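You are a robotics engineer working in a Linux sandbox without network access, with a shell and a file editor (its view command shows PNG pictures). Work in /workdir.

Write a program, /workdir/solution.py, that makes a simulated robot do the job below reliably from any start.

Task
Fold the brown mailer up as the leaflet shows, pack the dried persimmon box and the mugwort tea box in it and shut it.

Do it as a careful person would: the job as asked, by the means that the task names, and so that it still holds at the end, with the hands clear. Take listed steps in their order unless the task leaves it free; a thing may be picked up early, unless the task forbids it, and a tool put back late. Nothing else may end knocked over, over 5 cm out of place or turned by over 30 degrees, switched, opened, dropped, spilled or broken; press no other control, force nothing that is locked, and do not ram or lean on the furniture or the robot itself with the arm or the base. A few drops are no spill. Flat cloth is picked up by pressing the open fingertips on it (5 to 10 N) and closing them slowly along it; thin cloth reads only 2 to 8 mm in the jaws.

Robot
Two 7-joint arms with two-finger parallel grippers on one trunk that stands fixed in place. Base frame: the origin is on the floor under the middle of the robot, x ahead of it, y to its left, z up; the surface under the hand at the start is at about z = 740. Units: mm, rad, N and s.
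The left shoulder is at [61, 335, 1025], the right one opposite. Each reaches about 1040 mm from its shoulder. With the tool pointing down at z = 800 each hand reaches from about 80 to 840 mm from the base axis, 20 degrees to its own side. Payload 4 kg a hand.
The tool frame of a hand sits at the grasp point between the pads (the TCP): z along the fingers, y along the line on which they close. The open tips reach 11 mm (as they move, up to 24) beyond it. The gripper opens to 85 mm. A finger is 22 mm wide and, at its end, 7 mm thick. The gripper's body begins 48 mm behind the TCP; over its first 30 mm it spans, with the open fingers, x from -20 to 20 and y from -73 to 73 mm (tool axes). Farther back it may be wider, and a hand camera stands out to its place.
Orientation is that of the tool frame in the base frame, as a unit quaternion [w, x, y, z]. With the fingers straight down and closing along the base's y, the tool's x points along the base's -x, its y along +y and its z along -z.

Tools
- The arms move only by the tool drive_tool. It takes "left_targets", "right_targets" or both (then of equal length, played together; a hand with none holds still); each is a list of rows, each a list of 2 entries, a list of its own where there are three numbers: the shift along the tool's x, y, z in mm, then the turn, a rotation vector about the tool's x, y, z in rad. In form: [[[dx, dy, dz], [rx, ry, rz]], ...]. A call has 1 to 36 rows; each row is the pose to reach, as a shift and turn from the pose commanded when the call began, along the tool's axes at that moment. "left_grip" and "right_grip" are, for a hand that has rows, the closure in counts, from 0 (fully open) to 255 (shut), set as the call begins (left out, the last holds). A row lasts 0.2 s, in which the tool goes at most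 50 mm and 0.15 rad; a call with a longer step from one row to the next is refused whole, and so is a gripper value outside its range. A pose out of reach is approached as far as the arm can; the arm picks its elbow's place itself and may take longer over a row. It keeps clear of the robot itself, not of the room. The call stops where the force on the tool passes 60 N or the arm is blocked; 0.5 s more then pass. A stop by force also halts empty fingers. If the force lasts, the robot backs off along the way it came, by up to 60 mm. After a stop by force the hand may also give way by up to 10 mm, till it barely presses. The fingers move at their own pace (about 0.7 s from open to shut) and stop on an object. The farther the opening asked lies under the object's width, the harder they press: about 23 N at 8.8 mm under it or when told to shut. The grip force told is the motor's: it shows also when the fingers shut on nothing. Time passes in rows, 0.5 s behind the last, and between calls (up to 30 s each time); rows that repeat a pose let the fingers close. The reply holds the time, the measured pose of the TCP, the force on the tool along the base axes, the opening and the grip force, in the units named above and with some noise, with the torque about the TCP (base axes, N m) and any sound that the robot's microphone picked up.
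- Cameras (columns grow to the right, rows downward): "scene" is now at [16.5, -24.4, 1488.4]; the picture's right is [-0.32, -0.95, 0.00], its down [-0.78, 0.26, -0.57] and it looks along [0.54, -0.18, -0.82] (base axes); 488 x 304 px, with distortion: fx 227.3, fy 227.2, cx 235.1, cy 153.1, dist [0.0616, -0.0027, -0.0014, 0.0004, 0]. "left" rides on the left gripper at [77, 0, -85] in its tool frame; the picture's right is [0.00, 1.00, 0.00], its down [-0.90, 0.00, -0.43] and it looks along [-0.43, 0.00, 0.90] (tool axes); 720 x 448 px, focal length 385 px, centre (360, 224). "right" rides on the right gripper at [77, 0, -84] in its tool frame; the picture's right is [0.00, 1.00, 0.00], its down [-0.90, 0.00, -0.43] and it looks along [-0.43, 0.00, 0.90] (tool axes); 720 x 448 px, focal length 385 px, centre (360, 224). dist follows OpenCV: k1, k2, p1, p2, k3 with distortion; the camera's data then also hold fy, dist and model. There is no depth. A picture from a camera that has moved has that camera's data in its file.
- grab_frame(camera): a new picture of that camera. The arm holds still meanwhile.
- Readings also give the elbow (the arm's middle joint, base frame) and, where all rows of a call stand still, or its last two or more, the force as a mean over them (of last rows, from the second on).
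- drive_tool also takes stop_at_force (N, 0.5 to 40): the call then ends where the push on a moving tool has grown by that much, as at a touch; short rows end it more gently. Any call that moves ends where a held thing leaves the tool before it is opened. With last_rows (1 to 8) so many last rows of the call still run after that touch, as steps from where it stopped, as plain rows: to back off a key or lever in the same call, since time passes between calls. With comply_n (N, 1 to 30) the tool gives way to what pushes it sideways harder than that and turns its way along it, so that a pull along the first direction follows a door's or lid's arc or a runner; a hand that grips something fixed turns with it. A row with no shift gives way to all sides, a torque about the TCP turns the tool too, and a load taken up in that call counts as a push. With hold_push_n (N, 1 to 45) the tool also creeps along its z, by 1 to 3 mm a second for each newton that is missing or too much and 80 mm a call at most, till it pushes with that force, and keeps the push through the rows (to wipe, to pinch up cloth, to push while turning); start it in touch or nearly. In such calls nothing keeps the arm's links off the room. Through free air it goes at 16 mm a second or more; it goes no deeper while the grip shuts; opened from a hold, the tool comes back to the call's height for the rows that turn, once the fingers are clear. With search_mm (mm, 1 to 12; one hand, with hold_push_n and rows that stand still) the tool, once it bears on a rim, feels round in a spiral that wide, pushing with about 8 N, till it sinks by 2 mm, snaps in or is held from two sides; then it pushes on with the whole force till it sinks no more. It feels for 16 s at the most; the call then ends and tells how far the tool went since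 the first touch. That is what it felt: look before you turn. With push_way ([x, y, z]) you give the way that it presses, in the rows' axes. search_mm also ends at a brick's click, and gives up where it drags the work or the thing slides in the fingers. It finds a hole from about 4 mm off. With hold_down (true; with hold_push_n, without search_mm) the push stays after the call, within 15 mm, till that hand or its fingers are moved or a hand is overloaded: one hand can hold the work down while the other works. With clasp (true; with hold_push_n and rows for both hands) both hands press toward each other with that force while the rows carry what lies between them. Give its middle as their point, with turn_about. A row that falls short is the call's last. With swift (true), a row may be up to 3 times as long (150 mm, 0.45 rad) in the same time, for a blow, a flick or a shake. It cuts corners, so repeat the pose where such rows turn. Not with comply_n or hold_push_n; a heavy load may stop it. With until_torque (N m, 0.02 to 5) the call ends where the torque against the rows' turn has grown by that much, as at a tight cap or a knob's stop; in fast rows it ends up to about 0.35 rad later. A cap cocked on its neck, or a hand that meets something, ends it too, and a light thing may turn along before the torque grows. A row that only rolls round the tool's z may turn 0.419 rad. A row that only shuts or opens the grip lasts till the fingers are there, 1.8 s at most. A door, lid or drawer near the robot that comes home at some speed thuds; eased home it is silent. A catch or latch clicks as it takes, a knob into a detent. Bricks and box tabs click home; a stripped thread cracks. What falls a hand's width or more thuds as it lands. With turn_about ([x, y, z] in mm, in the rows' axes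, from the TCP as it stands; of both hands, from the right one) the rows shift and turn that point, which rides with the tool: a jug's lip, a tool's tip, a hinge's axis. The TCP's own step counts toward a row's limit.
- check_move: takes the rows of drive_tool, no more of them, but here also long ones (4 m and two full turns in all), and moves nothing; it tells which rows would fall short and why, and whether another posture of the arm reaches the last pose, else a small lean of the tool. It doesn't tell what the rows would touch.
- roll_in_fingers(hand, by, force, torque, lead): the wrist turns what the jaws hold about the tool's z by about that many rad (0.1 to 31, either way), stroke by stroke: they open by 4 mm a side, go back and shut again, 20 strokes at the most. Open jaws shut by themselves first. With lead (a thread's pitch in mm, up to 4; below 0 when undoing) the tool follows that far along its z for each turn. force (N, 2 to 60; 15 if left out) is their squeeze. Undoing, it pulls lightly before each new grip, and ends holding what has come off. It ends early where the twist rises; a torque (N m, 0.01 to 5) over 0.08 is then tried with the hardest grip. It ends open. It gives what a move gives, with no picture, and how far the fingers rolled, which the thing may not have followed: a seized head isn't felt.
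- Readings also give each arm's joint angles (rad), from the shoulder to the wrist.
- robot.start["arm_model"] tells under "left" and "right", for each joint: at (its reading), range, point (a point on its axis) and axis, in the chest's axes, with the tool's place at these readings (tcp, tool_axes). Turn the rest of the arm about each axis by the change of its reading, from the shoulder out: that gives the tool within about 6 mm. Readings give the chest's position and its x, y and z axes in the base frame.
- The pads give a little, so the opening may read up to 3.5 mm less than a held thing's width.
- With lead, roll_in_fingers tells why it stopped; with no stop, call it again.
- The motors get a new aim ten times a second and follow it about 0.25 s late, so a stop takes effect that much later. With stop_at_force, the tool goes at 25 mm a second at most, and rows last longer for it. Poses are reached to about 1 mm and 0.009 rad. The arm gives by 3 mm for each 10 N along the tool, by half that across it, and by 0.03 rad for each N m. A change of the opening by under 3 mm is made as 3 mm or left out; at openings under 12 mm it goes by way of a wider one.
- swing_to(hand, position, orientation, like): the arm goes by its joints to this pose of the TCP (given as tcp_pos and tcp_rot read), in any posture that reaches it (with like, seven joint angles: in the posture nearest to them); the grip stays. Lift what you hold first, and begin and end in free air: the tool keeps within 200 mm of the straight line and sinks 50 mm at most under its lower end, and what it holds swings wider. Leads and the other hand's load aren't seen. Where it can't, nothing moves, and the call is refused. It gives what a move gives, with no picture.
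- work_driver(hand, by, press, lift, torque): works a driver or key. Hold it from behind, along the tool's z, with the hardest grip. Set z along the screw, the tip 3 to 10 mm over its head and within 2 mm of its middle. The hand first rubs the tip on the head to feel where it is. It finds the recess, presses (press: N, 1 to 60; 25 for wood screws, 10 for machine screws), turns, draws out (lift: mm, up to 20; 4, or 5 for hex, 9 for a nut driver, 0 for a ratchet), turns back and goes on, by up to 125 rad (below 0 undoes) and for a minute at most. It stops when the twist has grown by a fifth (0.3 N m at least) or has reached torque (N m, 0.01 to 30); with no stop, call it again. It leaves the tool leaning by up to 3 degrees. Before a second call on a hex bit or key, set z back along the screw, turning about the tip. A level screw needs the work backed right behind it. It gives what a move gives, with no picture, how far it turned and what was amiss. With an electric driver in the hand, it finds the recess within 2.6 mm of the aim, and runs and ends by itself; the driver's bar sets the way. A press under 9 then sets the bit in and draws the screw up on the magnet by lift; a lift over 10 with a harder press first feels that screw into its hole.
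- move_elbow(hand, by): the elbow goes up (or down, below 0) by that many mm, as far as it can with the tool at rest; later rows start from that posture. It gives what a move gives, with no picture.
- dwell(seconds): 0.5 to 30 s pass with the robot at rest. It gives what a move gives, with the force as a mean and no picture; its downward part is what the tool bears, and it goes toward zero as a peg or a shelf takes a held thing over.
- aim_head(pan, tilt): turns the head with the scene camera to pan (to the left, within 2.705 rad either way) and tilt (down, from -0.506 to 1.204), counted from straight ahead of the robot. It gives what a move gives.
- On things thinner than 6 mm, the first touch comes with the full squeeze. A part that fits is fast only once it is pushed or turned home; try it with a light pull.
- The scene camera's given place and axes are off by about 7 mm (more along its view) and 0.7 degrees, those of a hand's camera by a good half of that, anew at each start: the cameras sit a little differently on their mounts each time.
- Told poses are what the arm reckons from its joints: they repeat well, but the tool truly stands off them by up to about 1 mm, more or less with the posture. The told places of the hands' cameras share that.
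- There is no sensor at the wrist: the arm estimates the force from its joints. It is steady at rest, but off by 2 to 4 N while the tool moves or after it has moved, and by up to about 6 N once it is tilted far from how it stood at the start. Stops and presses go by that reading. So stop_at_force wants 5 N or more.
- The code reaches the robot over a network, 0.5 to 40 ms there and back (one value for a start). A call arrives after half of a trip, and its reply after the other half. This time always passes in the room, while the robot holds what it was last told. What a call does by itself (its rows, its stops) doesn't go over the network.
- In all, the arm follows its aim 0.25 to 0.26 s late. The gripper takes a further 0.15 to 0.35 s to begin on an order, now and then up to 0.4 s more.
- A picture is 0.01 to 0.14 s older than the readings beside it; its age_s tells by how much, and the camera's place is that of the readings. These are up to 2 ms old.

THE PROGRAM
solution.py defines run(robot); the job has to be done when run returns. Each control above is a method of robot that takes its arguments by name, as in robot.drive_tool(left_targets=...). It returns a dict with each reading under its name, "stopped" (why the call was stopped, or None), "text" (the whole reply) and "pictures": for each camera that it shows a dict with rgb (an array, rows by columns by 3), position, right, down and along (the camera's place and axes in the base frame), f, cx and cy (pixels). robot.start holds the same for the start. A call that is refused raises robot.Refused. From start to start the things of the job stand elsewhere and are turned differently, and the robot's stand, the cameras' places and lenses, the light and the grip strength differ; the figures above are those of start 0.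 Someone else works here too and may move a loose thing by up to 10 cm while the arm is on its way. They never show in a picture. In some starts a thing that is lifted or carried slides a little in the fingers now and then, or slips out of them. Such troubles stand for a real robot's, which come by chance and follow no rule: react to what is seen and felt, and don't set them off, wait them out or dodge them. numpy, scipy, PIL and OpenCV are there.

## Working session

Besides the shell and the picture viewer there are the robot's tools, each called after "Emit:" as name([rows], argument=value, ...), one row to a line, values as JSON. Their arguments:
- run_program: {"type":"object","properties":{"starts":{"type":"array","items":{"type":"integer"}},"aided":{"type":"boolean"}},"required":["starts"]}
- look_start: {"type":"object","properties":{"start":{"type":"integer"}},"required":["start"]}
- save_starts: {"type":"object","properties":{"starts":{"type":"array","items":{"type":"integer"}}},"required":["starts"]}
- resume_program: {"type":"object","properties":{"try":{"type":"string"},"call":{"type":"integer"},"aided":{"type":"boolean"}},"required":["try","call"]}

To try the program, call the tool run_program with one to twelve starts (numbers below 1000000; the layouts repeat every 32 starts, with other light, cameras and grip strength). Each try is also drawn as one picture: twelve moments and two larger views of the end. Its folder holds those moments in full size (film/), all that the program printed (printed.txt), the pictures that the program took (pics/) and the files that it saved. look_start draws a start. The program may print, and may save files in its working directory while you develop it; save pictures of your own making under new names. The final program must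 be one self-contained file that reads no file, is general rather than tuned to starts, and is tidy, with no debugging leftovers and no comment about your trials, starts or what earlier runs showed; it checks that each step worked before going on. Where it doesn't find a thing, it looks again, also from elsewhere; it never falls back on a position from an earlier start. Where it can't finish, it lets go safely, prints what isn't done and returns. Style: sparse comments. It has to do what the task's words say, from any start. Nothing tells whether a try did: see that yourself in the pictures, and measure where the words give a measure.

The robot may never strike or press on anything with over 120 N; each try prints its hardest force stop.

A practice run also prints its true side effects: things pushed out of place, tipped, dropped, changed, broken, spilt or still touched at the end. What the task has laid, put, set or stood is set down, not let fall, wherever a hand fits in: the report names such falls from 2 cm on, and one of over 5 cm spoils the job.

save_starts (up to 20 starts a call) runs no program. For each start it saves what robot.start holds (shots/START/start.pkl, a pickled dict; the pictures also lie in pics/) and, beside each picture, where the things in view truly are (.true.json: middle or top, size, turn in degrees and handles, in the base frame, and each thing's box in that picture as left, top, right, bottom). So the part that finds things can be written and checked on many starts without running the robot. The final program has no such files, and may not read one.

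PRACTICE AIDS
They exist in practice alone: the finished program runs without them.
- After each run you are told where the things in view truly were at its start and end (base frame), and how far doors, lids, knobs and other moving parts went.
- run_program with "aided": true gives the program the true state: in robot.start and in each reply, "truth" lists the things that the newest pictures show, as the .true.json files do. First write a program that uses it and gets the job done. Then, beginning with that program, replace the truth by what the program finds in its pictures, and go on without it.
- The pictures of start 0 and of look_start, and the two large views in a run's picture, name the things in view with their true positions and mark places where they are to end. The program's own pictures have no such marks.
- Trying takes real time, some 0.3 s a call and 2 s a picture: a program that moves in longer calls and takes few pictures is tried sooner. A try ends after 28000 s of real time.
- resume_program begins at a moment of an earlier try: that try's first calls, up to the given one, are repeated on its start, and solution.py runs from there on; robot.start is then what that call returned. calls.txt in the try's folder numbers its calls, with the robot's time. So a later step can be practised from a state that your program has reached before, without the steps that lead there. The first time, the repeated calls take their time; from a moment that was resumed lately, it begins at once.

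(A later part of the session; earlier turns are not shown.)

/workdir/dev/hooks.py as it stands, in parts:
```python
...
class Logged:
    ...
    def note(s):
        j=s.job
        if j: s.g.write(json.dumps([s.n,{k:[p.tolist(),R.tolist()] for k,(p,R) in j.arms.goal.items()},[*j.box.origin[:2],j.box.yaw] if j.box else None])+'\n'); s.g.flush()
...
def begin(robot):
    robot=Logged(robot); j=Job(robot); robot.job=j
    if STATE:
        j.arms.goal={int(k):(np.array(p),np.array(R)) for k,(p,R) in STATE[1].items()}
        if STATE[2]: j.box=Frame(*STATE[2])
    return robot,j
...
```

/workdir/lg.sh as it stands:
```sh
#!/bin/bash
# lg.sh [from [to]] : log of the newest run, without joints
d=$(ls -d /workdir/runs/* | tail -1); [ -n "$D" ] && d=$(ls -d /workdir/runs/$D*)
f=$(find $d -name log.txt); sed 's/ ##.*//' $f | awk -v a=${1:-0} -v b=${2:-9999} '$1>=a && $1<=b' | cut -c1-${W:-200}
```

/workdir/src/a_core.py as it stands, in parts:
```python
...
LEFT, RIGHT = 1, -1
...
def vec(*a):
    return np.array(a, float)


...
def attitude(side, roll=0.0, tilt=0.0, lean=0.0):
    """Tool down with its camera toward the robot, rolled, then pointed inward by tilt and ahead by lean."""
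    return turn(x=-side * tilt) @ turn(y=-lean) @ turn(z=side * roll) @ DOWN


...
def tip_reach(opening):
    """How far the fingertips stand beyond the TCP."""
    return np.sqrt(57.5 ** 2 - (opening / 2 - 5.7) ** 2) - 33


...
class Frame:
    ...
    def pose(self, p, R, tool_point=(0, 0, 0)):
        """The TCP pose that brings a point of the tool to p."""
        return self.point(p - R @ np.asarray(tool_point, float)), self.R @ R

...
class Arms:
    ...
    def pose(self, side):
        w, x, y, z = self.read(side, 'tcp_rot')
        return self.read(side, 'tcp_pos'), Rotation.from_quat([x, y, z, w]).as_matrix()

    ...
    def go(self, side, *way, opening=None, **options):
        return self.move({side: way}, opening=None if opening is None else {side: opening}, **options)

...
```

```bash
cd /workdir && cat src/m_job.py && cat dev/hooks.py mk.sh run2.py lq.sh
```

```text
# ---------------------------------------------------------------- the job

class Job:
    def __init__(self, robot):
        self.arms = Arms(robot)
        self.box = None

    def vantage(self, side, frame=None):
        return (frame or self.box).tip((-30, side * 205, 195), attitude(side, 180, 25, 15))

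    def overhead(self, side, frame=None):
        return (frame or self.box).tip((-40, side * 110, 260), attitude(side, 45, 20))

    def snap(self, side):
        self.arms.reply = dict(self.arms.reply, truth=self.arms.robot.grab_frame(camera=HAND[side])['truth'])
        self.box = true_frame(self.arms.reply)

    def look(self, side, *by_way_of):
        self.arms.go(side, *by_way_of, self.vantage(side), opening=0)
        self.snap(side)

    def survey(self):
        arms = self.arms
        self.box = true_frame(arms.reply)
        place = Frame(*self.box.origin[:2], 0)
        arms.swing(RIGHT, self.overhead(RIGHT, place), 1.5)
        arms.swing(LEFT, self.vantage(LEFT, place), -0.5)
        arms.move({side: [arms.goal[side]] for side in HAND}, opening={LEFT: 0, RIGHT: 0})
        self.snap(LEFT), self.snap(RIGHT)
        arms.move({LEFT: [self.overhead(LEFT, place)], RIGHT: [self.vantage(RIGHT, place)]})
        self.snap(LEFT), self.snap(RIGHT)

    def press(self, side, x, y, R, give=15.0):
        """Holds the card down with shut fingertips; the arm's give makes the force."""
        self.arms.go(side, self.box.low_tip((x, y, 10), R))
        self.arms.go(side, self.box.low_tip((x, y, CARD - give), R), step=7)

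    def let_go(self, side, up=35.0):
        self.arms.go(side, self.arms.shifted(side, (0, 0, up)), step=12)

    def square_up(self, goal):
        """Drags the blank with both hands till its front wall hangs over the table's edge."""
        arms = self.arms

        def tips(box, z):
            return {s: [box.tip((35, s * 165, z), attitude(s, roll))] for s, roll in ((LEFT, 50), (RIGHT, 180))}

        for _ in range(4):
            box = self.box
            if np.linalg.norm(box.origin - goal.origin) < 7 and abs(box.yaw - goal.yaw) < 2.5:
                return
            arms.move({s: tips(box, 50)[s] + tips(box, 9)[s] for s in HAND})
            arms.move(tips(box, -3), step=6)
            far = max(np.linalg.norm(tips(box, 0)[s][0][0] - tips(goal, 0)[s][0][0]) for s in HAND)
            stops = [Frame(*(box.origin + t * (goal.origin - box.origin))[:2], box.yaw + t * (goal.yaw - box.yaw))
                     for t in np.linspace(0, 1 + 3 / far, int(far // 25) + 2)[1:]]
            arms.move({s: [tips(f, -3)[s][0] for f in stops] for s in HAND}, step=13)
            arms.move(tips(stops[-1], 20), step=12)
            self.box = goal
            self.look(RIGHT)

    def peel(self, side, R, x, crease, radius, angle):
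        """Lifts a flat flap by friction: the finger's back pushes on its free edge and follows it round."""
        def at(a, r, z=0.0):
            return self.box.low_tip((x, side * (crease + r * cos(a) + 7.5), z + r * sin(a)), R)

        self.arms.go(side, at(0, radius + 9, 8))
        self.arms.go(side, at(0, radius + 8, -1.5), at(0, radius - 7, -1.0), step=4)
        self.arms.go(side, *(at(a, radius - 7, 0.5) for a in np.linspace(0, angle, int(angle / 5) + 1)[1:]))
        self.arms.go(side, at(angle, radius + 8, 2), step=8)

    def raise_back(self):
        arms, box = self.arms, self.box
        peeling, holding = attitude(RIGHT, 180, lean=10), attitude(LEFT, 20, lean=22)
        arms.move({LEFT: [box.low_tip((192, 45, 50), holding)], RIGHT: [box.low_tip((188, -160, 50), peeling)]})
        self.press(LEFT, 192, 45, holding)
        self.peel(RIGHT, peeling, 188, WING_Y, 54.5, 75)
        self.let_go(LEFT)

        def wing(back, lid, fold, twist=0.0, depth=0.0):
            angles = {'back': back, 'lid': lid, ('wing', RIGHT): fold}
            R = turn(y=twist) @ attitude(RIGHT, 180, tilt=90)
            return box.tip(*carried(('wing', RIGHT), angles, (190, -123 + depth, MID), R), CARD)

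        def through(*knots):
            return [wing(*(vec(*a) + t * (vec(*b) - a))) for a, b in zip(knots, knots[1:]) for t in np.arange(1, 7) / 6]

        holding = attitude(LEFT, 0, lean=44)
        arms.move({LEFT: [box.low_tip((-35, 10, 40), holding)],
                   RIGHT: [box.tip((190, -165, 75), attitude(RIGHT, 180, tilt=30)), wing(0, 0, 33, depth=-35)]},
                  opening={RIGHT: 24})
        self.press(LEFT, -35, 10, holding, 12)
        arms.go(RIGHT, wing(0, 0, 33), step=12)
        arms.grip(RIGHT, 0)
        most = (138, -12, -12, 14)
        arms.go(RIGHT, *through((0, 0, 33, 0), (30, 0, 15, 0), (65, -3, 0, 4), (100, -8, -8, 10), most))
        arms.wait(7)
        arms.go(RIGHT, *through(most, (108, -6, -6, 6), (78, 0, 4, 0)))
        arms.grip(RIGHT, 30)
        arms.go(RIGHT, arms.backed(RIGHT, 70), step=20)
        self.let_go(LEFT)
        holding = attitude(LEFT, 10, tilt=25)
        arms.go(LEFT, box.low_tip((15, 55, 45), holding))
        self.press(LEFT, 15, 55, holding)
        self.look(RIGHT)

    def raise_front(self):
        arms, box, R = self.arms, self.box, attitude(RIGHT, 180, lean=40)

        def nose(x, z):
            return box.pose(vec(x, -22, z), R, (11, 0, tip_reach(0)))

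        def under(a):
            overlap = 32 - a / 4
            return nose(-FLOOR_X - 62.5 * cos(a) + overlap * cos(50), 62.5 * sin(a) - overlap * sin(50))

        def behind(a, r=43.0):
            return nose(-FLOOR_X - r * cos(a) - MID * sin(a), MID + r * sin(a) - MID * cos(a))

        arms.go(RIGHT, box.tip((-100, -70, 100), attitude(RIGHT, 180, lean=10)), nose(-128, 10))
        arms.go(RIGHT, nose(-128, -33), nose(-101, -33), step=20)
        arms.go(RIGHT, *(under(a) for a in range(0, 50, 7)), *(behind(a) for a in range(58, 143, 7)))
        arms.wait(7)
        arms.go(RIGHT, *(behind(a) for a in (120, 100, 80)), nose(-105, 60), step=15)
        self.look(RIGHT, box.tip((-95, -70, 110), attitude(RIGHT, 180, 10, 10)))

    def fold_ears(self, side):
        arms, box = self.arms, self.box
        R = attitude(side, 180, tilt=55)
        arms.go(side, box.tip((-87, side * 190, 90), R))
        for end in (-1, 1):
            def at(inward, out):
                return box.tip((end * (65 - inward), side * (EAR_Y + out + 4.3), 32), R)

            def sweep(a):
                r = np.interp(a, (90, 150), (44, 42))
                if a <= 90:
                    return at(r * sin(a) - MID * cos(a) - 11, r * cos(a) + MID * sin(a))
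                r = np.interp(a, (90, 150), (22, 43))
                return at(r * sin(a) - MID * cos(a) + 11, r * cos(a) + MID * sin(a))

            arms.go(side, at(-22, 75))
            arms.go(side, at(-22, 42), step=20)
            arms.go(side, *(sweep(a) for a in range(0, 151, 10)))
            arms.wait(4)
            arms.go(side, at(34, -15), at(34, 75), step=20)
        self.look(side)

    def lift_flap(self, side):
        R = attitude(side, 180)
        self.arms.go(side, self.box.low_tip((0, side * 246, 50), R))
        self.peel(side, R, 0, 166, 63.3, 60)
        self.look(side)

    def hold_floor(self, side):
        R = attitude(side, 270, tilt=15)
        self.arms.go(side, self.box.low_tip((-8, side * 150, 150), R), self.box.low_tip((-3, side * 70, 85), R),
                     self.box.low_tip((-3, side * 55, 40), R), opening=0)
        self.press(side, -3, side * 55, R)

    def hold_ears(self, side):
        """Stands the front and back walls up by drawing two ears together and pressing them on the floor."""
        arms, R = self.arms, attitude(side, 270)

        def at(z, opening):
            return self.box.tip((0, side * 100, z), R, opening)

        arms.go(side, self.box.tip((-3, side * 70, 90), attitude(side, 270, 10)), at(90, 0))
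        arms.go(side, at(78, 66), opening=66, rest=3)
        arms.go(side, at(61, 66), step=5)
        arms.go(side, at(55, 46), opening=46, step=3, rest=1)
        arms.go(side, at(43, 28), opening=28, step=3, rest=1)

    def crease_side(self, side):
        """Stands the outer wall up, then breaks the first of the two creases at its top by a push close to it."""
        arms, box = self.arms, self.box

        def tip(y, z, tilt):
            return box.tip((0, side * y, z), attitude(side, 180, tilt))

        def about(a, r, tilt=55.0):
            return tip(FLOOR_Y + r * cos(a), r * sin(a), tilt)

        def sweep(a):
            return about(a, np.interp(a, (0, 20, 50), (128, 120, 114)), np.interp(a, (12, 45), (28, 55)))

        arms.go(side, tip(245, 60, 20))
        arms.go(side, tip(243, 40, 20), tip(240, 7, 28), tip(227, 7, 28), step=15)
        arms.go(side, *(sweep(a) for a in np.arange(8, 105, 4)))
        arms.go(side, *(about(a, 116) for a in (90, 75, 60, 45)), about(33, 82))
        arms.go(side, *(about(a, 82) for a in range(40, 93, 4)))
        for k in ((88, 81, 55), (82, 77, 55), (77, 71, 52), (74, 65, 50)):
            arms.go(side, tip(*k), step=3)
        arms.go(side, tip(80, 78, 55), about(85, 84), about(65, 84), about(45, 84), about(35, 125, 45), step=20)
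        self.look(side, tip(235, 110, 35))

    def roll_side(self, side):
        arms, box = self.arms, self.box

        def tip(y, z):
            return box.tip((0, side * y, z), attitude(side))

        def pad(y, z, opening, tilt=0.0):
            return box.pose(vec(0, side * y, z), attitude(side, tilt=tilt),
                            (0, -side * opening / 2, tip_reach(opening)))

        arms.go(side, box.tip((0, side * 235, 140), attitude(side, 60, 10)), pad(180, 115, 66, 10),
                pad(160, 90, 66, 10), opening=66)
        arms.go(side, pad(118, 86, 66, 10), pad(98, 85, 66, 10), pad(78, 78, 66, 10), step=8)
        arms.go(side, pad(60, 65, 66, 5), pad(50, 52, 66), step=8)
        for y, z in ((53, 38), (60, 24), (65, 13), (70, 9), (75, 9), (78, 9), (81, 9), (84, 9)):
            arms.go(side, pad(y, z, 101 - y), opening=101 - y, step=5, rest=1)
        arms.go(side, pad(90, 10, 9.5), opening=0, step=2, rest=3)
        if arms.read(side, 'opening') > 13:
            raise Failed('the inner wall does not go home')
        arms.go(side, pad(90, 10, 9.5), opening=30, rest=2)
        arms.go(side, tip(95, 80), step=25)
        arms.go(side, tip(93, 80), opening=0, rest=2)
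        arms.go(side, tip(92, 70), tip(92, 50), step=4, rest=1)

    def steady(self, side):
        """Holds the box by pressing on a side wall, with the hand leaning out of the way."""
        R = attitude(side, 270, 35)

        def at(z):
            return self.box.pose(vec(-25, side * 97, z), R, (11, 0, tip_reach(0)))

        self.arms.go(side, self.box.tip((-25, side * 160, 150), R), at(95), at(73), opening=0)
        self.arms.go(side, at(RIM - 11), step=7)

    def pack(self, side, item, size, level):
        arms, box = self.arms, self.box
        width, height = size[1:]
        R, z = attitude(side, 270), 5.0
        arms.go(side, item.tip((0, 0, 40), R, width), opening=76)
        arms.go(side, item.tip((0, 0, z), R, width), step=10)
        arms.grip(side, 0)
        arms.go(side, item.tip((0, 0, z + 18), R, width), step=10)
        arms.go(side, *(box.tip((x, side * y, z + h), R, width) for x, y, h in (
            (20, 225, 18), (-12, 200, 25), (-12, 180, 82), (-12, 0, 82), (3.5, 0, 60), (3.5, 0, level + 20))), step=30)
        arms.go(side, box.tip((3.5, 0, max(level + z - 2, 9)), R, width), step=5)
        arms.go(side, arms.goal[side], opening=width + 4, rest=2)
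        arms.go(side, box.tip((3.5, 0, 65), R, width), box.tip((-15, 0, 100), R, width), step=20)

    def fold_tuck(self, side):
        arms, box = self.arms, self.box

        def pinch(fold, y=57.0):
            angles = {'back': 90, 'tuck': fold}
            return box.tip(*carried('tuck', angles, (270, side * y, MID), attitude(side, 0, 90)), CARD)

        arms.go(side, box.tip((0, side * 150, 190), attitude(side, 270, 40)), pinch(0, 125), opening=44)
        arms.go(side, pinch(0), step=20)
        arms.grip(side, 0)
        arms.go(side, *(pinch(a) for a in range(8, 137, 8)))
        arms.wait(6)
        arms.go(side, *(pinch(a) for a in range(128, 79, -8)))
        arms.grip(side, 30)
        arms.go(side, pinch(80, 165), step=25)

    def fold_wing(self, side):
        """Sweeps the wing round with one finger, then pinches it against the lid."""
        arms, box, R = self.arms, self.box, attitude(side, 270, 82)

        def tips(x, y, opening):
            return box.tip((x, side * y, 133), R, opening)

        def sweep(a):
            r, corner = (46, 7) if a <= 90 else (39, 0)
            return tips(FLOOR_X - r * sin(a) + MID * cos(a) + corner + 25, WING_Y + r * cos(a) + MID * sin(a), 50)

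        arms.go(side, tips(-10, 185, 50), tips(110, 175, 50), opening=50)
        arms.go(side, tips(110, 133, 50), step=20)
        arms.go(side, *(sweep(a) for a in range(0, 141, 10)))
        arms.go(side, tips(FLOOR_X - 3, 50, 12), opening=12, rest=2)
        arms.wait(3)
        arms.go(side, tips(FLOOR_X - 8, 55, 50), opening=50, rest=2)
        arms.go(side, tips(FLOOR_X - 12, 90, 50), tips(FLOOR_X - 12, 135, 50), step=15)

    def shut_lid(self, side):
        """One hand's jaws sit astride the tuck's crease and steer it in; the other presses the lid home."""
        arms, box, other = self.arms, self.box, -side

        def astride(lid, tuck, opening, lean=0.0):
            p, _ = carried('tuck', {'back': 90, 'lid': lid, 'tuck': tuck}, (TUCK_X + 34, side * 22, 0))
            return box.pose(p, attitude(side, 270, 0, lean), (0, -side * opening / 2, tip_reach(opening)))

        def on_lid(lid, above=0.0):
            p, _ = carried('lid', {'back': 90, 'lid': lid}, (LID_X + 85, other * 62, 0))
            return box.pose(p + vec(0, 0, above), attitude(other, 270, 25), (11, 0, tip_reach(0)))

        arms.go(side, box.tip((40, side * 170, 235), attitude(side, 270, 40)), box.tip((50, side * 22, 225), attitude(side, 270), 60),
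                opening=60)
        arms.go(side, astride(0, 65, 60), step=15)
        arms.go(side, *(astride(0, a, 60) for a in range(70, 125, 6)))
        arms.go(side, astride(2, 124, 31), opening=31, step=8, rest=2)
        arms.go(side, *(astride(a, 122, 31) for a in range(8, 25, 4)))
        arms.go(other, arms.shifted(other, (0, 0, 30)), box.tip((-15, other * 150, 150), attitude(other, 270, 25)))
        arms.go(side, *(astride(a, 120, 36, (a - 24) * 0.55) for a in range(28, 69, 4)), opening=36)
        arms.go(other, on_lid(68, 25), on_lid(68, 8), on_lid(69), step=20)
        arms.go(side, arms.backed(side, 60), opening=48, step=12)
        arms.go(other, *(on_lid(a) for a in range(72, 91, 2)), on_lid(90, -5), on_lid(90, -10))
        arms.wait(5)
        self.let_go(other, 50)

    def run(self, goal, items):
        arms = self.arms
        self.survey()
        self.square_up(goal)
        self.raise_back()
        self.raise_front()
        self.fold_ears(RIGHT)
        self.let_go(LEFT)
        arms.go(LEFT, self.box.tip((0, 75, 100), attitude(LEFT, 10, 25)), self.box.tip((-30, 190, 170), attitude(LEFT, 40, 25)))
        self.hold_floor(RIGHT)
        self.look(LEFT)
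        self.fold_ears(LEFT)
        self.lift_flap(LEFT)
        self.let_go(RIGHT)
        self.hold_ears(RIGHT)
        self.snap(LEFT)
        self.crease_side(LEFT)
        self.roll_side(LEFT)
        arms.go(RIGHT, self.box.tip((0, -100, 62), attitude(RIGHT, 270), 60), opening=60, step=5)
        self.look(RIGHT, self.box.tip((0, -110, 110), attitude(RIGHT, 270), 60), self.box.tip((-20, -190, 170), attitude(RIGHT, 270, 15)))
        self.lift_flap(RIGHT)
        self.crease_side(RIGHT)
        self.roll_side(RIGHT)
        self.let_go(RIGHT, 50)
        self.look(RIGHT, self.box.tip((-30, -190, 160), attitude(RIGHT, 20, 15)))
        for side, (item, size), level in zip((LEFT, RIGHT), items, (CARD, CARD + 20)):
            self.steady(-side)
            self.let_go(side, 50)
            self.look(side, self.box.tip((-30, side * 190, 160), arms.goal[side][1]))
            arms.go(side, item.tip((0, -side * 10, 170), attitude(side, 270)), opening=76)
            self.snap(side)
            self.pack(side, item, size, level)
            self.look(side, self.box.tip((-30, side * 150, 150), attitude(side, 270, 15)))
        self.fold_tuck(RIGHT)
        self.fold_wing(RIGHT)
        self.look(RIGHT, self.box.tip((-10, -190, 150), attitude(RIGHT, 270, 60)))
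        self.steady(RIGHT)
        self.let_go(LEFT, 50)
        self.look(LEFT, self.box.tip((-30, 190, 160), arms.goal[LEFT][1]))
        self.fold_wing(LEFT)
        self.look(LEFT, self.box.tip((-10, 190, 150), attitude(LEFT, 270, 60)))
        self.shut_lid(LEFT)
        arms.move({side: [self.vantage(side)] for side in HAND})
        self.snap(LEFT), self.snap(RIGHT)

# ---- dev hooks
import json
def things(o):
    t=o['truth']
    if isinstance(t,dict): t=t.get('things',t)
    return {x['name'].replace('brown mailer ',''):x for x in t}
def ang(o):
    if 'truth' not in o: return ''
    T=things(o); m=T.get('brown mailer')
    return ' '.join(f"{''.join(w[0] for w in n.split())}={t['now']:.{DEC}f}" for n,t in sorted(T.items()) if 'now' in t and abs(t['now'])>0.9)+(f" M{m['centre']} {m['yaw']+90} {m['tilt']}".replace('.0','') if m else '')
def true_frame(o):
    T=things(o); m=T['brown mailer']; A=[(0,0)]; B=[m['centre'][:2]]
    flat=lambda *n:all(k in T and abs(T[k]['now'])<3 for k in n)
    for n,p in(('front wall',(-59,0)),('back wall',(59,0)),('left outer wall',(0,98.3)),('right outer wall',(0,-98.3))):
        if n in T: A.append(p); B.append(T[n]['pivot'][:2])
    for n,s in(('left',1),('right',-1)):
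        if flat(n+' outer wall',n+' wall top'):
            A.append((0,161.3*s)); B.append(T[n+' wall top']['pivot'][:2])
            if n+' inner wall' in T: A.append((0,168.2*s)); B.append(T[n+' inner wall']['pivot'][:2])
    A=np.array(A,float); B=np.array(B,float)
    if len(A)<3: return Frame(m['centre'][0],m['centre'][1],m['yaw']+90)
    a=(A-A.mean(0))@[1,1j]; c=(B-B.mean(0))@[1,1j]; z=(c*a.conj()).sum(); z/=abs(z)
    t=B.mean(0)@[1,1j]-z*(A.mean(0)@[1,1j]); return Frame(t.real,t.imag,np.degrees(np.angle(z)))
class Logged:
    def __init__(s,r): s.r=r; s.start=r.start; s.Refused=r.Refused; s.n=0; s.job=None; s.f=open('log.txt','w'); s.g=open('goals.txt','w'); s.n=BASE; s.pend=None
    def note(s):
        j=s.job
        if j: s.g.write(json.dumps([s.n,{k:[p.tolist(),R.tolist()] for k,(p,R) in j.arms.goal.items()},[*j.box.origin[:2],j.box.yaw] if j.box else None])+'\n'); s.g.flush()
    def __getattr__(s,name):
        fn=getattr(s.r,name)
        def call(**k):
            import sys
            s.note()
            o=fn(**k); s.n+=1
            if name=='grab_frame':
                import pickle; j=s.job; pickle.dump(dict(pic=o['pictures'][k['camera']],truth=o.get('truth'),camera=k['camera'],box=[*j.box.origin[:2],j.box.yaw] if j.box else None,angles=dict(getattr(j,'angles',{}))),open(f'v{s.n:03d}.pkl','wb'))
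            fr=sys._getframe(1)
            while fr and (fr.f_code.co_name in('move','go','grip','wait','<lambda>','swing','snap')): fr=fr.f_back
            t=f"{s.n} {fr.f_code.co_name[:12]}:{fr.f_lineno} t{o.get('time')}"
            for sd,h in HAND.items():
                if h+'_tcp_pos' not in o or (name=='drive_tool' and h+'_targets' not in k) or name in('grab_frame','check_move'): continue
                w,x,y,z=o[h+'_tcp_rot']; R=Rotation.from_quat([x,y,z,w]).as_matrix(); p=np.array(o[h+'_tcp_pos'])+R[:,2]*tip_reach(max(0,min(85,o[h+'_opening'])))
                F=getattr(s.job,'box',None); p=F.local(p) if F else p
                t+=f" {h[0].upper()}{p.round(1).tolist()} F{np.round(o[h+'_ft_force']).astype(int).tolist()} o{o[h+'_opening']:.0f}/{o[h+'_grip_force']:.0f}".replace(', ',' ')
            note=' / '.join(l for l in o.get('text','').split('\n') if l and not l.startswith(('time','left_','right_','chest','head')) and 'joints allow' not in l)
            s.f.write(t+' '+ang(o)+' '+note[:260]+' ## '+str(o.get('left_joint angles'))+str(o.get('right_joint angles'))+'\n'); s.f.flush()
            return o
        return call

BASE=0; STATE=None; DEC=0
def begin(robot):
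    robot=Logged(robot); j=Job(robot); robot.job=j
    if STATE:
        j.arms.goal={int(k):(np.array(p),np.array(R)) for k,(p,R) in STATE[1].items()}
        if STATE[2]: j.box=Frame(*STATE[2])
    return robot,j
def true_item(o,name):
    t=things(o)[name]; return Frame(*t['centre'][:2],(t['yaw']+180)%180-90)
#!/bin/bash
# mk.sh [TRY CALL] < run.py
cd /workdir; cat src/[a-z]_*.py dev/hooks.py > solution.py
if [ -n "$1" ]; then echo "BASE=$2" >> solution.py; g=$(ls runs/$1*/goals.txt 2>/dev/null); [ -n "$g" ] && echo "STATE=json.loads('''$(grep "^\[$2," $g | tail -1)''')" >> solution.py; fi
cat >> solution.py
def run(robot):
    robot,j=begin(robot); T=things(robot.start)
    P,Q=true_item(robot.start,'dried persimmon box'),true_item(robot.start,'mugwort tea box')
    goal=Frame(555 if Q.origin[0]>720 else 505,np.clip(0,Q.origin[1]+300,P.origin[1]-245),0)
    try: j.run(goal,[(P,(120,55,20)),(Q,(100,50,18))])
    except Failed as e: print(e)
    robot.note()
#!/bin/bash
W=300 ./lg.sh "$@" | grep -v taken | sed -E "s/ (${X:-[lr]lw|tf})=[^ ]*//g; s/ l=-1 / /; s/ t[0-9.]+ / /; s/, 74[12]\]/]/; s/stopped in row/STOP/; s/; the comm.*//" | cut -c1-230
```

```bash
cd /workdir && cat lg.sh; ls runs | tail -20; ls runs/041_start5; ls tmp pics; D=041_start5 ./lq.sh 88 125
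```

```text
#!/bin/bash
# lg.sh [from [to]] : log of the newest run, without joints
d=$(ls -d /workdir/runs/* | tail -1); [ -n "$D" ] && d=$(ls -d /workdir/runs/$D*)
f=$(find $d -name log.txt); sed 's/ ##.*//' $f | awk -v a=${1:-0} -v b=${2:-9999} '$1>=a && $1<=b' | cut -c1-${W:-200}
024_start4
025_start4
026_start4
027_start4
028_start4
029_start4
030_start4
031_start4
032_start4
033_start4
034_start4
035_start4
036_start4
037_start4
038_start4
039_start4
040_start4
041_start25
041_start3
041_start5
calls.txt
film
film.png
goals.txt
log.txt
pics
printed.txt
solution.py
v004.pkl
v005.pkl
v007.pkl
v008.pkl
v014.pkl
v020.pkl
v044.pkl
v051.pkl
v064.pkl
v071.pkl
v084.pkl
v091.pkl
v098.pkl
v110.pkl
v129.pkl
v136.pkl
v148.pkl
pics:

tmp:
a.png
b.png
g.py
geo.py
geom.py
k.py
lib0.py
mock.py
p1.py
p2.py
p3.py
p4.py
p5.py
rect.py
sc0.png
sc1.png
sum.py
t1.py
88 peel:307 L[-0.4 206.0 52.1] F[0 6 7] o0/14 bw=68 fw=72 lbe=82 lfe=84 liw=43 lwt=14 rbe=82 rfe=83 M[514, -2] 2 0 
89 peel:308 L[-0.5 208.9 64.0] F[2 -1 -1] o0/14 bw=68 fw=72 lbe=82 lfe=84 liw=16 lwt=1 rbe=82 rfe=83 M[514, -2] 2 0 
90 look:257 L[-30.2 205.5 194.9] F[1 0 -1] o0/14 bw=68 fw=72 lbe=82 lfe=84 rbe=82 rfe=83 M[514, -2] 2 0 
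92 let_go:277 R[-2.6 -57.6 25.5] F[-1 -1 0] o0/21 bw=68 fw=72 lbe=82 lfe=84 rbe=82 rfe=83 M[514, -2] 2 0 
93 hold_ears:406 R[0.2 -100.4 89.8] F[2 -1 1] o0/20 bw=68 fw=72 liw=16 rbe=82 rfe=83 M[514, -2] 2 0 
94 hold_ears:407 R[0.5 -100.1 78.3] F[1 1 1] o66/0 bw=68 fw=72 liw=16 rbe=82 rfe=83 M[514, -2] 2 0 
95 hold_ears:408 R[0.9 -100.1 64.0] F[2 -1 6] o67/1 bw=70 fw=72 lfe=84 rbe=82 rfe=83 M[514, -2] 2 0 
96 hold_ears:409 R[1.1 -100.3 58.0] F[1 -2 7] o45/0 bw=82 fw=83 lfe=84 rbe=82 rfe=83 M[514, -2] 2 0 
97 hold_ears:410 R[2.4 -99.5 51.5] F[-1 -1 15] o29/1 bw=89 fw=92 lfe=84 l=-5 rbe=83 rfe=84 M[514, -2] 2 0 
99 crease_side:425 L[-0.3 244.1 60.1] F[1 -2 0] o0/14 bw=89 fw=92 liw=16 lwt=1 l=-5 rbe=83 rfe=84 M[514, -2] 2 0 
100 crease_side:426 L[0.3 230.7 7.3] F[0 7 1] o0/14 bw=89 fw=92 liw=17 lwt=1 l=-5 rbe=84 rfe=84 M[514, -4] 2 0 
101 crease_side:427 L[-0.3 70.4 111.0] F[0 2 0] o0/14 lbe=89 lfe=89 liw=36 low=83 lwt=13 l=-6 rbe=86 rfe=87 M[514, -4] 2 0 
102 crease_side:428 L[-0.7 166.8 44.1] F[0 0 -1] o0/14 bw=90 lbe=85 lfe=89 liw=19 low=37 lwt=4 rbe=86 rfe=87 M[514, -4] 2 0 
103 crease_side:429 L[-0.7 95.8 82.3] F[2 0 -2] o0/14 bw=90 lbe=89 lfe=90 liw=19 low=88 lwt=5 rbe=86 rfe=87 M[514, -4] 2 0 
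104 crease_side:431 L[-0.6 89.5 81.1] F[0 1 0] o0/16 bw=90 lbe=90 lfe=90 liw=24 low=90 lwt=10 rbe=86 rfe=87 M[514, -4] 2 0 
105 crease_side:431 L[0.8 85.2 78.7] F[0 6 4] o0/15 bw=90 lbe=90 lfe=90 liw=31 low=90 lwt=20 rbe=86 rfe=87 M[515, -5] 2 0 
106 crease_side:431 L[0.9 79.2 73.6] F[-1 5 6] o0/14 bw=90 lbe=90 lfe=90 liw=29 low=90 lwt=55 rbe=86 rfe=87 M[515, -5] 2 0 
107 crease_side:431 L[1.1 78.2 72.4] F[-2 8 16] o0/14 bw=90 lbe=90 lfe=90 liw=23 low=90 lwt=65 rbe=86 rfe=87 M[515, -5] 2 0 
108 crease_side:432 L[-0.3 200.3 72.1] F[0 -1 -1] o0/14 bw=90 fw=92 liw=19 low=48 lwt=31 l=-6 rbe=87 rfe=87 M[515, -5] 2 0 
109 look:257 L[-30.3 204.9 195.1] F[1 1 0] o0/14 bw=90 fw=92 liw=19 l=-6 rbe=87 rfe=87 M[515, -5] 2 0 
111 roll_side:445 L[0.6 192.8 84.6] F[1 0 0] o66/0 bw=90 fw=92 liw=19 low=48 lwt=31 rbe=87 rfe=87 M[515, -5] 2 0 
112 roll_side:447 L[0.4 110.8 73.7] F[2 0 1] o66/1 bw=90 lbe=89 lfe=90 liw=26 low=86 lwt=47 rbe=87 rfe=87 M[515, -5] 2 0 
113 roll_side:448 L[-0.3 83.2 54.2] F[1 1 2] o67/0 fw=92 lbe=90 lfe=90 liw=42 low=90 lwt=66 rbe=87 rfe=87 M[515, -5] 2 0 
114 roll_side:450 L[-0.2 76.7 39.2] F[1 -1 2] o48/0 fw=91 lbe=90 lfe=90 liw=58 low=90 lwt=68 rbe=87 rfe=87 M[515, -5] 2 0 
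115 roll_side:450 L[0.3 81.0 25.0] F[2 -1 2] o42/0 bw=90 fw=91 lbe=90 lfe=90 liw=74 low=90 lwt=70 rbe=87 rfe=87 M[515, -5] 2 0 
116 roll_side:450 L[0.3 82.7 13.7] F[2 -1 2] o37/0 bw=90 fw=91 lbe=90 lfe=90 liw=83 low=90 lwt=71 rbe=87 rfe=87 M[515, -5] 2 0 
117 roll_side:450 L[-0.2 85.4 9.3] F[3 -1 1] o31/0 bw=90 fw=91 lbe=90 lfe=90 liw=89 low=90 lwt=71 rbe=87 rfe=87 M[515, -5] 2 0 
118 roll_side:450 L[0.0 87.4 8.9] F[2 -1 0] o26/0 bw=90 fw=91 lbe=90 lfe=90 liw=93 low=90 lwt=71 rbe=87 rfe=87 M[515, -5] 2 0 
119 roll_side:450 L[-0.1 89.5 8.9] F[3 -1 0] o23/0 bw=90 fw=91 lbe=90 lfe=90 liw=97 low=89 lwt=71 rbe=87 rfe=87 M[515, -5] 2 0 
120 roll_side:450 L[-0.4 90.5 8.7] F[2 -1 0] o21/1 bw=90 fw=91 lbe=90 lfe=90 liw=99 low=89 lwt=71 rbe=87 rfe=87 M[515, -5] 2 0 
121 roll_side:450 L[0.0 92.2 8.6] F[2 -1 0] o17/1 bw=90 fw=91 lbe=90 lfe=90 liw=103 low=90 lwt=71 rbe=87 rfe=87 M[515, -5] 2 0 
122 roll_side:451 L[-0.3 95.1 9.4] F[1 0 0] o9/26 fw=91 lbe=90 lfe=90 liw=111 low=90 lwt=69 rbe=87 rfe=87 M[515, -4] 2 0 
123 roll_side:454 L[-0.0 94.5 11.0] F[3 -1 0] o30/1 fw=91 lbe=90 lfe=90 liw=102 low=89 lwt=66 rbe=87 rfe=87 M[515, -4] 2 0 
124 roll_side:455 L[-0.3 94.8 81.2] F[1 2 0] o30/0 lbe=88 lfe=89 liw=64 low=66 lwt=42 l=-6 rbe=83 rfe=84 row=3 M[516, 0, 746] 2 2 
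125 roll_side:456 L[-0.6 93.4 80.4] F[1 2 0] o0/20 lbe=87 lfe=88 liw=68 low=52 lwt=43 l=-6 rbe=84 rfe=84 row=2 M[516, 0, 745] 2 2 
```

View /workdir/start0/pics/000_scene.png

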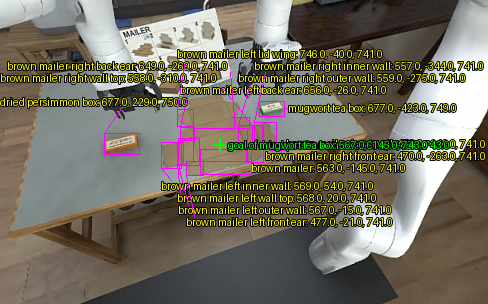

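```bash
cd /workdir && D=034_start4 ./lq.sh | cut -c1-200 | tail -75
```

```text
127 crease_side:386 R[-0.7 -231.0 6.9] F[-3 -6 3] o0/15 bw=89 fw=91 lfe=90 liw=86 low=90 lwt=94 l=-2 rfe=83 riw=19 rwt=2 M[513, -27] 3 0 
128 crease_side:387 R[-1.2 -71.3 111.0] F[-4 -3 2] o0/15 lfe=90 liw=86 low=90 lwt=94 l=-2 rbe=89 rfe=89 riw=35 row=85 rwt=10 M[513, -28] 3 0 
129 crease_side:388 R[-0.6 -167.8 45.1] F[-3 -1 1] o0/15 lfe=90 liw=86 low=90 lwt=94 l=-2 rbe=85 rfe=85 riw=20 row=40 rwt=3 M[513, -28] 3 0 
130 crease_side:389 R[-0.8 -96.0 81.9] F[-3 -5 1] o0/15 lfe=90 liw=86 low=90 lwt=94 l=-2 rbe=90 rfe=90 riw=20 row=90 rwt=4 M[514, -28] 3 0 
131 crease_side:391 R[-1.0 -91.4 79.9] F[-4 -7 3] o0/11 lfe=90 liw=86 low=90 lwt=94 l=-2 rbe=90 rfe=90 riw=27 row=90 rwt=11 M[514, -28] 3 0 
132 crease_side:391 R[-0.8 -87.6 78.3] F[-4 -11 7] o0/15 lfe=90 liw=86 low=90 lwt=94 rbe=90 rfe=90 riw=32 row=90 rwt=25 M[514, -28] 3 0 
133 crease_side:391 R[-0.5 -81.6 73.8] F[-4 -12 11] o0/15 lfe=90 liw=86 low=90 lwt=94 rbe=90 rfe=90 riw=26 row=90 rwt=58 M[514, -28] 3 0 
134 crease_side:391 R[-0.4 -74.0 67.6] F[-3 -3 7] o0/15 lfe=90 liw=86 low=90 lwt=94 rbe=89 rfe=89 riw=25 row=87 rwt=90 M[514, -28] 3 0 
135 crease_side:392 R[-1.0 -201.7 71.2] F[-3 -4 0] o0/15 bw=89 fw=90 lfe=90 liw=86 low=90 lwt=94 riw=20 row=50 rwt=47 M[514, -28] 3 0 
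136 roll_side:404 R[-1.1 -226.4 90.4] F[0 -1 1] o0/14 bw=89 fw=90 lfe=90 liw=86 low=90 lwt=94 riw=20 row=50 rwt=47 M[514, -28] 3 0 
137 roll_side:405 R[-0.8 -193.1 83.8] F[-1 -2 1] o66/0 bw=89 fw=90 lfe=90 liw=86 low=90 lwt=94 riw=20 row=50 rwt=47 M[514, -28] 3 0 
138 roll_side:406 R[-0.8 -111.3 71.3] F[-1 -2 2] o66/0 lfe=90 liw=86 low=90 lwt=94 rbe=88 rfe=89 riw=24 row=78 rwt=64 M[514, -28] 3 0 
139 roll_side:407 R[-0.6 -83.2 52.5] F[-1 -2 1] o66/0 fw=90 lfe=90 liw=86 low=90 lwt=94 rbe=90 rfe=90 riw=29 row=90 rwt=80 M[514, -28] 3 0 
140 roll_side:409 R[-0.7 -77.7 37.8] F[2 -2 3] o49/0 fw=90 lfe=90 liw=86 low=90 lwt=94 rbe=89 rfe=89 riw=36 row=88 rwt=91 M[514, -28] 3 0 
141 roll_side:409 R[-1.1 -81.2 23.8] F[0 1 3] o41/1 bw=89 fw=90 lfe=90 liw=86 low=90 lwt=94 rbe=90 rfe=90 riw=45 row=89 rwt=98 M[514, -28] 3 0 
142 roll_side:409 R[-1.3 -83.5 13.0] F[0 -1 4] o36/0 bw=89 fw=90 lfe=90 liw=86 low=90 lwt=94 rbe=90 rfe=90 riw=56 row=89 rwt=98 M[514, -28] 3 0 
143 roll_side:409 R[-0.7 -85.4 9.2] F[0 0 3] o32/1 bw=89 fw=90 lfe=90 liw=86 low=90 lwt=94 rbe=90 rfe=90 riw=61 row=89 rwt=98 M[514, -28] 3 0 
144 roll_side:409 R[-1.0 -86.2 8.4] F[1 3 1] o28/4 bw=89 fw=90 lfe=90 liw=86 low=90 lwt=94 rbe=90 rfe=90 riw=66 row=89 rwt=96 M[514, -28] 3 0 
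145 roll_side:409 R[-0.9 -86.9 8.6] F[1 4 0] o26/5 bw=89 fw=90 lfe=90 liw=86 low=90 lwt=94 rbe=90 rfe=90 riw=73 row=89 rwt=91 M[514, -28] 3 0 
146 roll_side:409 R[-0.9 -88.6 8.7] F[1 4 1] o23/6 bw=89 fw=90 lfe=90 liw=86 low=90 lwt=94 rbe=90 rfe=90 riw=82 row=89 rwt=84 M[514, -28] 3 0 
147 roll_side:409 R[-1.0 -89.9 9.2] F[0 4 2] o20/7 bw=89 fw=90 lfe=90 liw=86 low=90 lwt=94 rbe=90 rfe=90 riw=90 row=89 rwt=79 M[514, -28] 3 0 
148 roll_side:410 R[-0.8 -95.8 9.6] F[0 0 3] o9/21 fw=90 lfe=90 liw=86 low=90 lwt=94 rbe=90 rfe=90 riw=109 row=90 rwt=72 M[514, -29] 3 0 
149 roll_side:413 R[-0.9 -95.9 9.7] F[0 -1 2] o30/0 fw=90 lfe=90 liw=86 low=90 lwt=94 rbe=90 rfe=90 riw=100 row=90 rwt=79 M[514, -29] 3 0 
150 roll_side:414 R[-0.9 -96.4 80.1] F[2 -1 1] o30/0 lfe=90 liw=86 low=90 lwt=94 rbe=90 rfe=90 riw=100 row=90 rwt=79 M[514, -29] 3 0 
151 roll_side:415 R[-1.3 -94.1 79.6] F[0 -1 0] o0/15 lfe=90 liw=86 low=90 lwt=94 rbe=90 rfe=90 riw=100 row=90 rwt=80 M[514, -29] 3 0 
152 roll_side:416 R[-0.8 -91.3 65.3] F[-6 -3 24] o0/15 lfe=90 liw=86 low=90 lwt=94 rbe=90 rfe=90 riw=86 row=90 rwt=94 M[515, -29] 3 0 heard: click, click
153 let_go:246 R[-0.9 -93.6 102.1] F[1 0 0] o0/16 lfe=90 liw=86 low=90 lwt=94 rbe=90 rfe=90 riw=86 row=90 rwt=93 M[515, -29] 3 0 
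154 let_go:246 L[0.0 94.4 97.6] F[0 1 0] o0/15 lfe=90 liw=86 low=90 lwt=93 rbe=90 rfe=90 riw=86 row=90 rwt=93 M[513, -27] 3 0 
```

```bash
cd /workdir && D=041_start25 X='l|tf|[lr]lw|[lr][bf]e' ./lq.sh 98 165 | cut -c1-200
```

```text
98 let_go:277 R[-2.5 -56.8 26.1] F[-2 2 -1] o0/32 bw=69 fw=71 M[513, 37] 2 0 
99 hold_ears:406 R[-0.1 -100.4 89.8] F[1 2 -1] o0/32 bw=69 fw=71 liw=16 M[513, 37] 2 0 
100 hold_ears:407 R[-0.4 -100.1 77.4] F[1 2 -1] o66/0 bw=69 fw=71 liw=16 M[513, 37] 2 0 
101 hold_ears:408 R[0.9 -100.2 63.9] F[0 0 7] o66/1 bw=70 fw=72 M[513, 37] 2 0 
102 hold_ears:409 R[0.4 -99.5 56.8] F[1 0 6] o45/0 bw=83 fw=85 M[513, 37] 2 0 
103 hold_ears:410 R[1.4 -99.6 50.9] F[-1 1 12] o30/0 bw=90 fw=92 M[513, 37] 2 0 
105 crease_side:425 L[-0.9 245.6 59.7] F[0 -1 -2] o0/33 bw=91 fw=92 liw=16 lwt=1 M[513, 37] 2 0 
106 crease_side:426 L[0.6 231.5 7.2] F[0 7 -1] o0/31 bw=92 fw=92 liw=16 lwt=1 M[514, 36] 2 0 
107 crease_side:427 L[-0.5 70.4 110.4] F[-1 2 -3] o0/32 liw=48 low=76 lwt=13 row=2 M[513, 34, 743] 2 1 
108 crease_side:428 L[-0.2 167.7 44.7] F[-1 0 -2] o0/32 bw=92 fw=92 liw=28 low=32 lwt=5 M[513, 34] 2 0 
109 crease_side:429 L[-0.4 96.2 82.2] F[-2 3 -3] o0/32 bw=92 liw=29 low=85 lwt=7 M[513, 34] 2 0 
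110 crease_side:431 L[-0.1 88.3 81.7] F[-1 2 -3] o0/33 bw=92 liw=32 low=89 lwt=8 M[513, 34] 2 0 
111 crease_side:431 L[-0.1 84.5 79.1] F[-2 4 2] o0/32 bw=92 liw=41 low=90 lwt=14 M[513, 34] 2 0 
112 crease_side:431 L[0.2 79.5 75.3] F[-1 6 6] o0/32 bw=92 liw=51 low=90 lwt=32 M[513, 34] 2 0 
113 crease_side:431 L[0.3 76.4 72.8] F[-3 7 14] o0/32 bw=92 liw=32 low=90 lwt=57 M[513, 34] 2 0 
114 crease_side:432 L[-0.5 201.2 71.9] F[-1 -2 -4] o0/32 bw=92 fw=92 liw=28 low=48 lwt=26 M[513, 34] 2 0 
115 look:257 L[-30.2 205.5 194.8] F[-1 0 -3] o0/32 bw=92 fw=92 liw=28 M[513, 34] 2 0 
117 roll_side:445 L[-0.6 192.3 84.1] F[0 0 0] o66/0 bw=92 fw=92 liw=28 low=48 lwt=26 M[513, 34] 2 0 
118 roll_side:447 L[-0.4 110.7 72.9] F[0 1 1] o66/0 bw=92 liw=39 low=84 lwt=40 M[513, 34] 2 0 
119 roll_side:448 L[0.2 83.3 53.5] F[1 1 3] o67/0 bw=92 liw=54 low=90 lwt=56 M[513, 34] 2 0 
120 roll_side:450 L[-0.1 77.1 38.6] F[0 -1 4] o49/0 bw=91 liw=64 low=90 lwt=62 M[513, 34] 2 0 
121 roll_side:450 L[-0.4 80.3 24.0] F[1 -1 4] o41/0 bw=91 fw=91 liw=78 low=90 lwt=66 M[513, 34] 2 0 
122 roll_side:450 L[-0.3 83.1 13.5] F[0 -2 3] o36/0 bw=91 fw=91 liw=87 low=90 lwt=67 M[513, 34] 2 0 
123 roll_side:450 L[-0.6 84.9 8.9] F[0 -1 2] o31/0 bw=91 fw=91 liw=92 low=90 lwt=67 M[513, 34] 2 0 
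124 roll_side:450 L[-0.2 88.2 9.4] F[1 -3 0] o26/1 bw=91 fw=91 liw=98 low=90 lwt=67 M[513, 34] 2 0 
125 roll_side:450 L[-0.4 89.6 9.0] F[0 -4 0] o24/1 bw=91 fw=91 liw=101 low=90 lwt=67 M[513, 34] 2 0 
126 roll_side:450 L[-0.3 90.6 8.8] F[0 -4 -1] o20/1 bw=91 fw=91 liw=103 low=90 lwt=67 M[513, 34] 2 0 
127 roll_side:450 L[-0.3 92.4 8.7] F[1 -3 -1] o17/0 bw=91 fw=91 liw=107 low=90 lwt=67 M[513, 34] 2 0 
128 roll_side:451 L[-0.2 95.2 10.0] F[-1 1 0] o9/40 bw=91 fw=91 liw=113 low=90 lwt=67 M[514, 34, 743] 2 1 
129 roll_side:454 L[-0.2 94.7 10.9] F[1 -1 0] o30/1 fw=91 liw=108 low=89 lwt=60 M[514, 34] 2 0 
130 roll_side:455 L[-0.2 95.9 81.2] F[-1 0 -1] o30/2 liw=83 low=82 lwt=43 row=9 M[514, 46, 756] 2 9 
131 roll_side:456 L[0.1 96.1 79.1] F[0 3 1] o10/40 liw=123 low=90 lwt=53 row=8 M[514, 44, 755] 2 8 
132 roll_side:457 L[0.3 94.0 51.9] F[-1 4 6] o9/40 bw=91 liw=117 low=90 lwt=63 M[515, 33] 2 0 
133 run:562 R[-0.3 -100.2 62.1] F[0 0 0] o61/0 fw=86 liw=118 low=90 lwt=62 M[515, 31] 2 0 
134 look:257 R[-30.4 -204.9 194.8] F[0 1 -1] o0/31 bw=86 fw=86 liw=119 low=90 lwt=61 M[515, 31] 2 0 
136 lift_flap:389 R[-0.5 -246.1 49.1] F[-1 1 0] o0/30 bw=86 fw=86 liw=119 low=90 lwt=61 M[515, 31] 2 0 
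137 peel:305 R[-0.8 -246.2 8.1] F[0 0 -1] o0/31 bw=86 fw=86 liw=119 low=90 lwt=61 M[515, 31] 2 0 
138 peel:306 R[0.0 -233.7 -0.4] F[1 -4 2] o0/31 bw=86 fw=86 liw=119 low=90 lwt=60 M[515, 32] 2 0 
139 peel:307 R[-0.2 -205.7 50.5] F[-1 -6 5] o0/30 bw=86 fw=86 liw=119 low=90 lwt=60 riw=36 rwt=19 M[515, 34] 2 0 
140 peel:308 R[-0.9 -209.2 63.5] F[2 2 -1] o0/31 bw=86 fw=86 liw=120 low=90 lwt=60 riw=12 rwt=3 M[515, 32] 2 0 
141 look:257 R[-29.9 -205.2 195.1] F[0 1 -2] o0/31 bw=86 fw=86 liw=120 low=90 lwt=60 M[515, 31] 2 0 
143 crease_side:425 R[-1.0 -244.9 58.9] F[-1 1 -2] o0/30 bw=86 fw=86 liw=120 low=90 lwt=60 riw=12 rwt=3 M[514, 31] 2 0 
144 crease_side:426 R[0.9 -230.8 6.8] F[-1 -5 0] o0/31 bw=86 fw=86 liw=120 low=90 lwt=60 riw=12 rwt=4 M[515, 34] 2 0 
145 crease_side:427 R[-0.3 -71.5 110.2] F[-1 0 0] o0/30 liw=120 low=90 lwt=60 riw=26 row=88 rwt=14 M[515, 32] 2 0 
146 crease_side:428 R[-0.7 -167.3 43.9] F[0 2 -1] o0/30 fw=86 liw=120 low=90 lwt=60 riw=15 row=40 rwt=6 M[515, 31] 2 0 
147 crease_side:429 R[-0.3 -95.8 81.5] F[-1 -1 -2] o0/31 liw=120 low=90 lwt=60 riw=15 row=90 rwt=7 M[515, 31] 2 0 
148 crease_side:431 R[0.5 -90.3 80.5] F[0 -3 0] o0/30 liw=120 low=90 lwt=60 riw=20 row=90 rwt=14 M[515, 32] 2 0 
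149 crease_side:431 R[0.7 -85.1 78.5] F[-1 -5 2] o0/30 liw=120 low=90 lwt=60 riw=25 row=91 rwt=23 M[515, 34] 2 0 
150 crease_side:431 R[0.7 -79.1 74.1] F[0 -3 5] o0/31 liw=120 low=90 lwt=60 riw=25 row=91 rwt=52 M[515, 34] 2 0 
151 crease_side:431 R[1.0 -76.9 71.0] F[-1 -6 11] o0/30 liw=120 low=90 lwt=60 riw=15 row=91 rwt=77 M[515, 34] 2 0 
152 crease_side:432 R[-0.5 -201.0 71.7] F[0 1 -1] o0/31 bw=86 fw=86 liw=120 low=90 lwt=60 riw=15 row=50 rwt=37 M[515, 31] 2 0 
153 look:257 R[-30.4 -205.1 194.8] F[0 2 0] o0/31 bw=86 fw=86 liw=120 low=90 lwt=60 riw=15 rwt=37 M[514, 31] 2 0 
155 roll_side:445 R[-0.2 -193.0 84.4] F[1 1 0] o66/0 bw=86 fw=86 liw=120 low=90 lwt=60 riw=15 row=50 rwt=37 M[514, 31] 2 0 
156 roll_side:447 R[-0.4 -110.6 72.3] F[0 0 0] o66/0 liw=120 low=90 lwt=60 riw=20 row=84 rwt=57 M[514, 31] 2 0 
157 roll_side:448 R[-0.2 -82.8 52.7] F[0 0 1] o66/0 liw=120 low=90 lwt=60 riw=28 row=90 rwt=80 M[514, 31] 2 0 
158 roll_side:450 R[-0.6 -77.5 38.0] F[0 2 1] o48/0 fw=85 liw=120 low=90 lwt=60 riw=30 row=90 rwt=94 M[514, 31] 2 0 
159 roll_side:450 R[-0.7 -80.8 24.3] F[1 3 2] o42/1 fw=86 liw=120 low=90 lwt=60 riw=45 row=90 rwt=97 M[514, 31] 2 0 
160 roll_side:450 R[-0.3 -83.5 12.8] F[0 2 0] o36/0 fw=86 liw=120 low=90 lwt=60 riw=56 row=90 rwt=97 M[514, 31] 2 0 
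161 roll_side:450 R[-0.5 -85.9 9.1] F[0 1 0] o31/0 fw=86 liw=120 low=90 lwt=60 riw=62 row=90 rwt=97 M[514, 31] 2 0 
162 roll_side:450 R[0.1 -87.8 9.7] F[0 2 2] o27/7 fw=86 liw=120 low=90 lwt=60 riw=68 row=89 rwt=94 M[515, 30] 2 0 
163 roll_side:450 R[-0.7 -89.5 7.9] F[1 0 0] o23/0 fw=86 liw=120 low=90 lwt=60 riw=87 row=89 rwt=80 M[515, 31] 2 0 STOP 2 (right hand): the held thing left the tool
```

```bash
cd /workdir && ./mk.sh 041_start25 127 <<'EOF'
def run(robot):
    robot,j=begin(robot); arms=j.arms; box=j.box; side=LEFT
    def pad(y, z, opening, tilt=0.0):
        return box.pose(vec(0, side * y, z), attitude(side, tilt=tilt), (0, -side * opening / 2, tip_reach(opening)))
    try:
        arms.go(side, pad(84, 14, 17), step=3)
        arms.go(side, pad(89, 14, 9.5), opening=8.5, step=2, rest=3)
        for z in (11,8,5,2,-1):
            arms.go(side, pad(89, z, 9.5), step=2, rest=2)
        arms.go(side, pad(89, 10, 9.5), step=4, rest=1)
        arms.go(side, pad(89, 10, 9.5), opening=30, rest=2)
    except Failed as e: print(e)
    robot.note()
EOF
```

```text
(no output)
```

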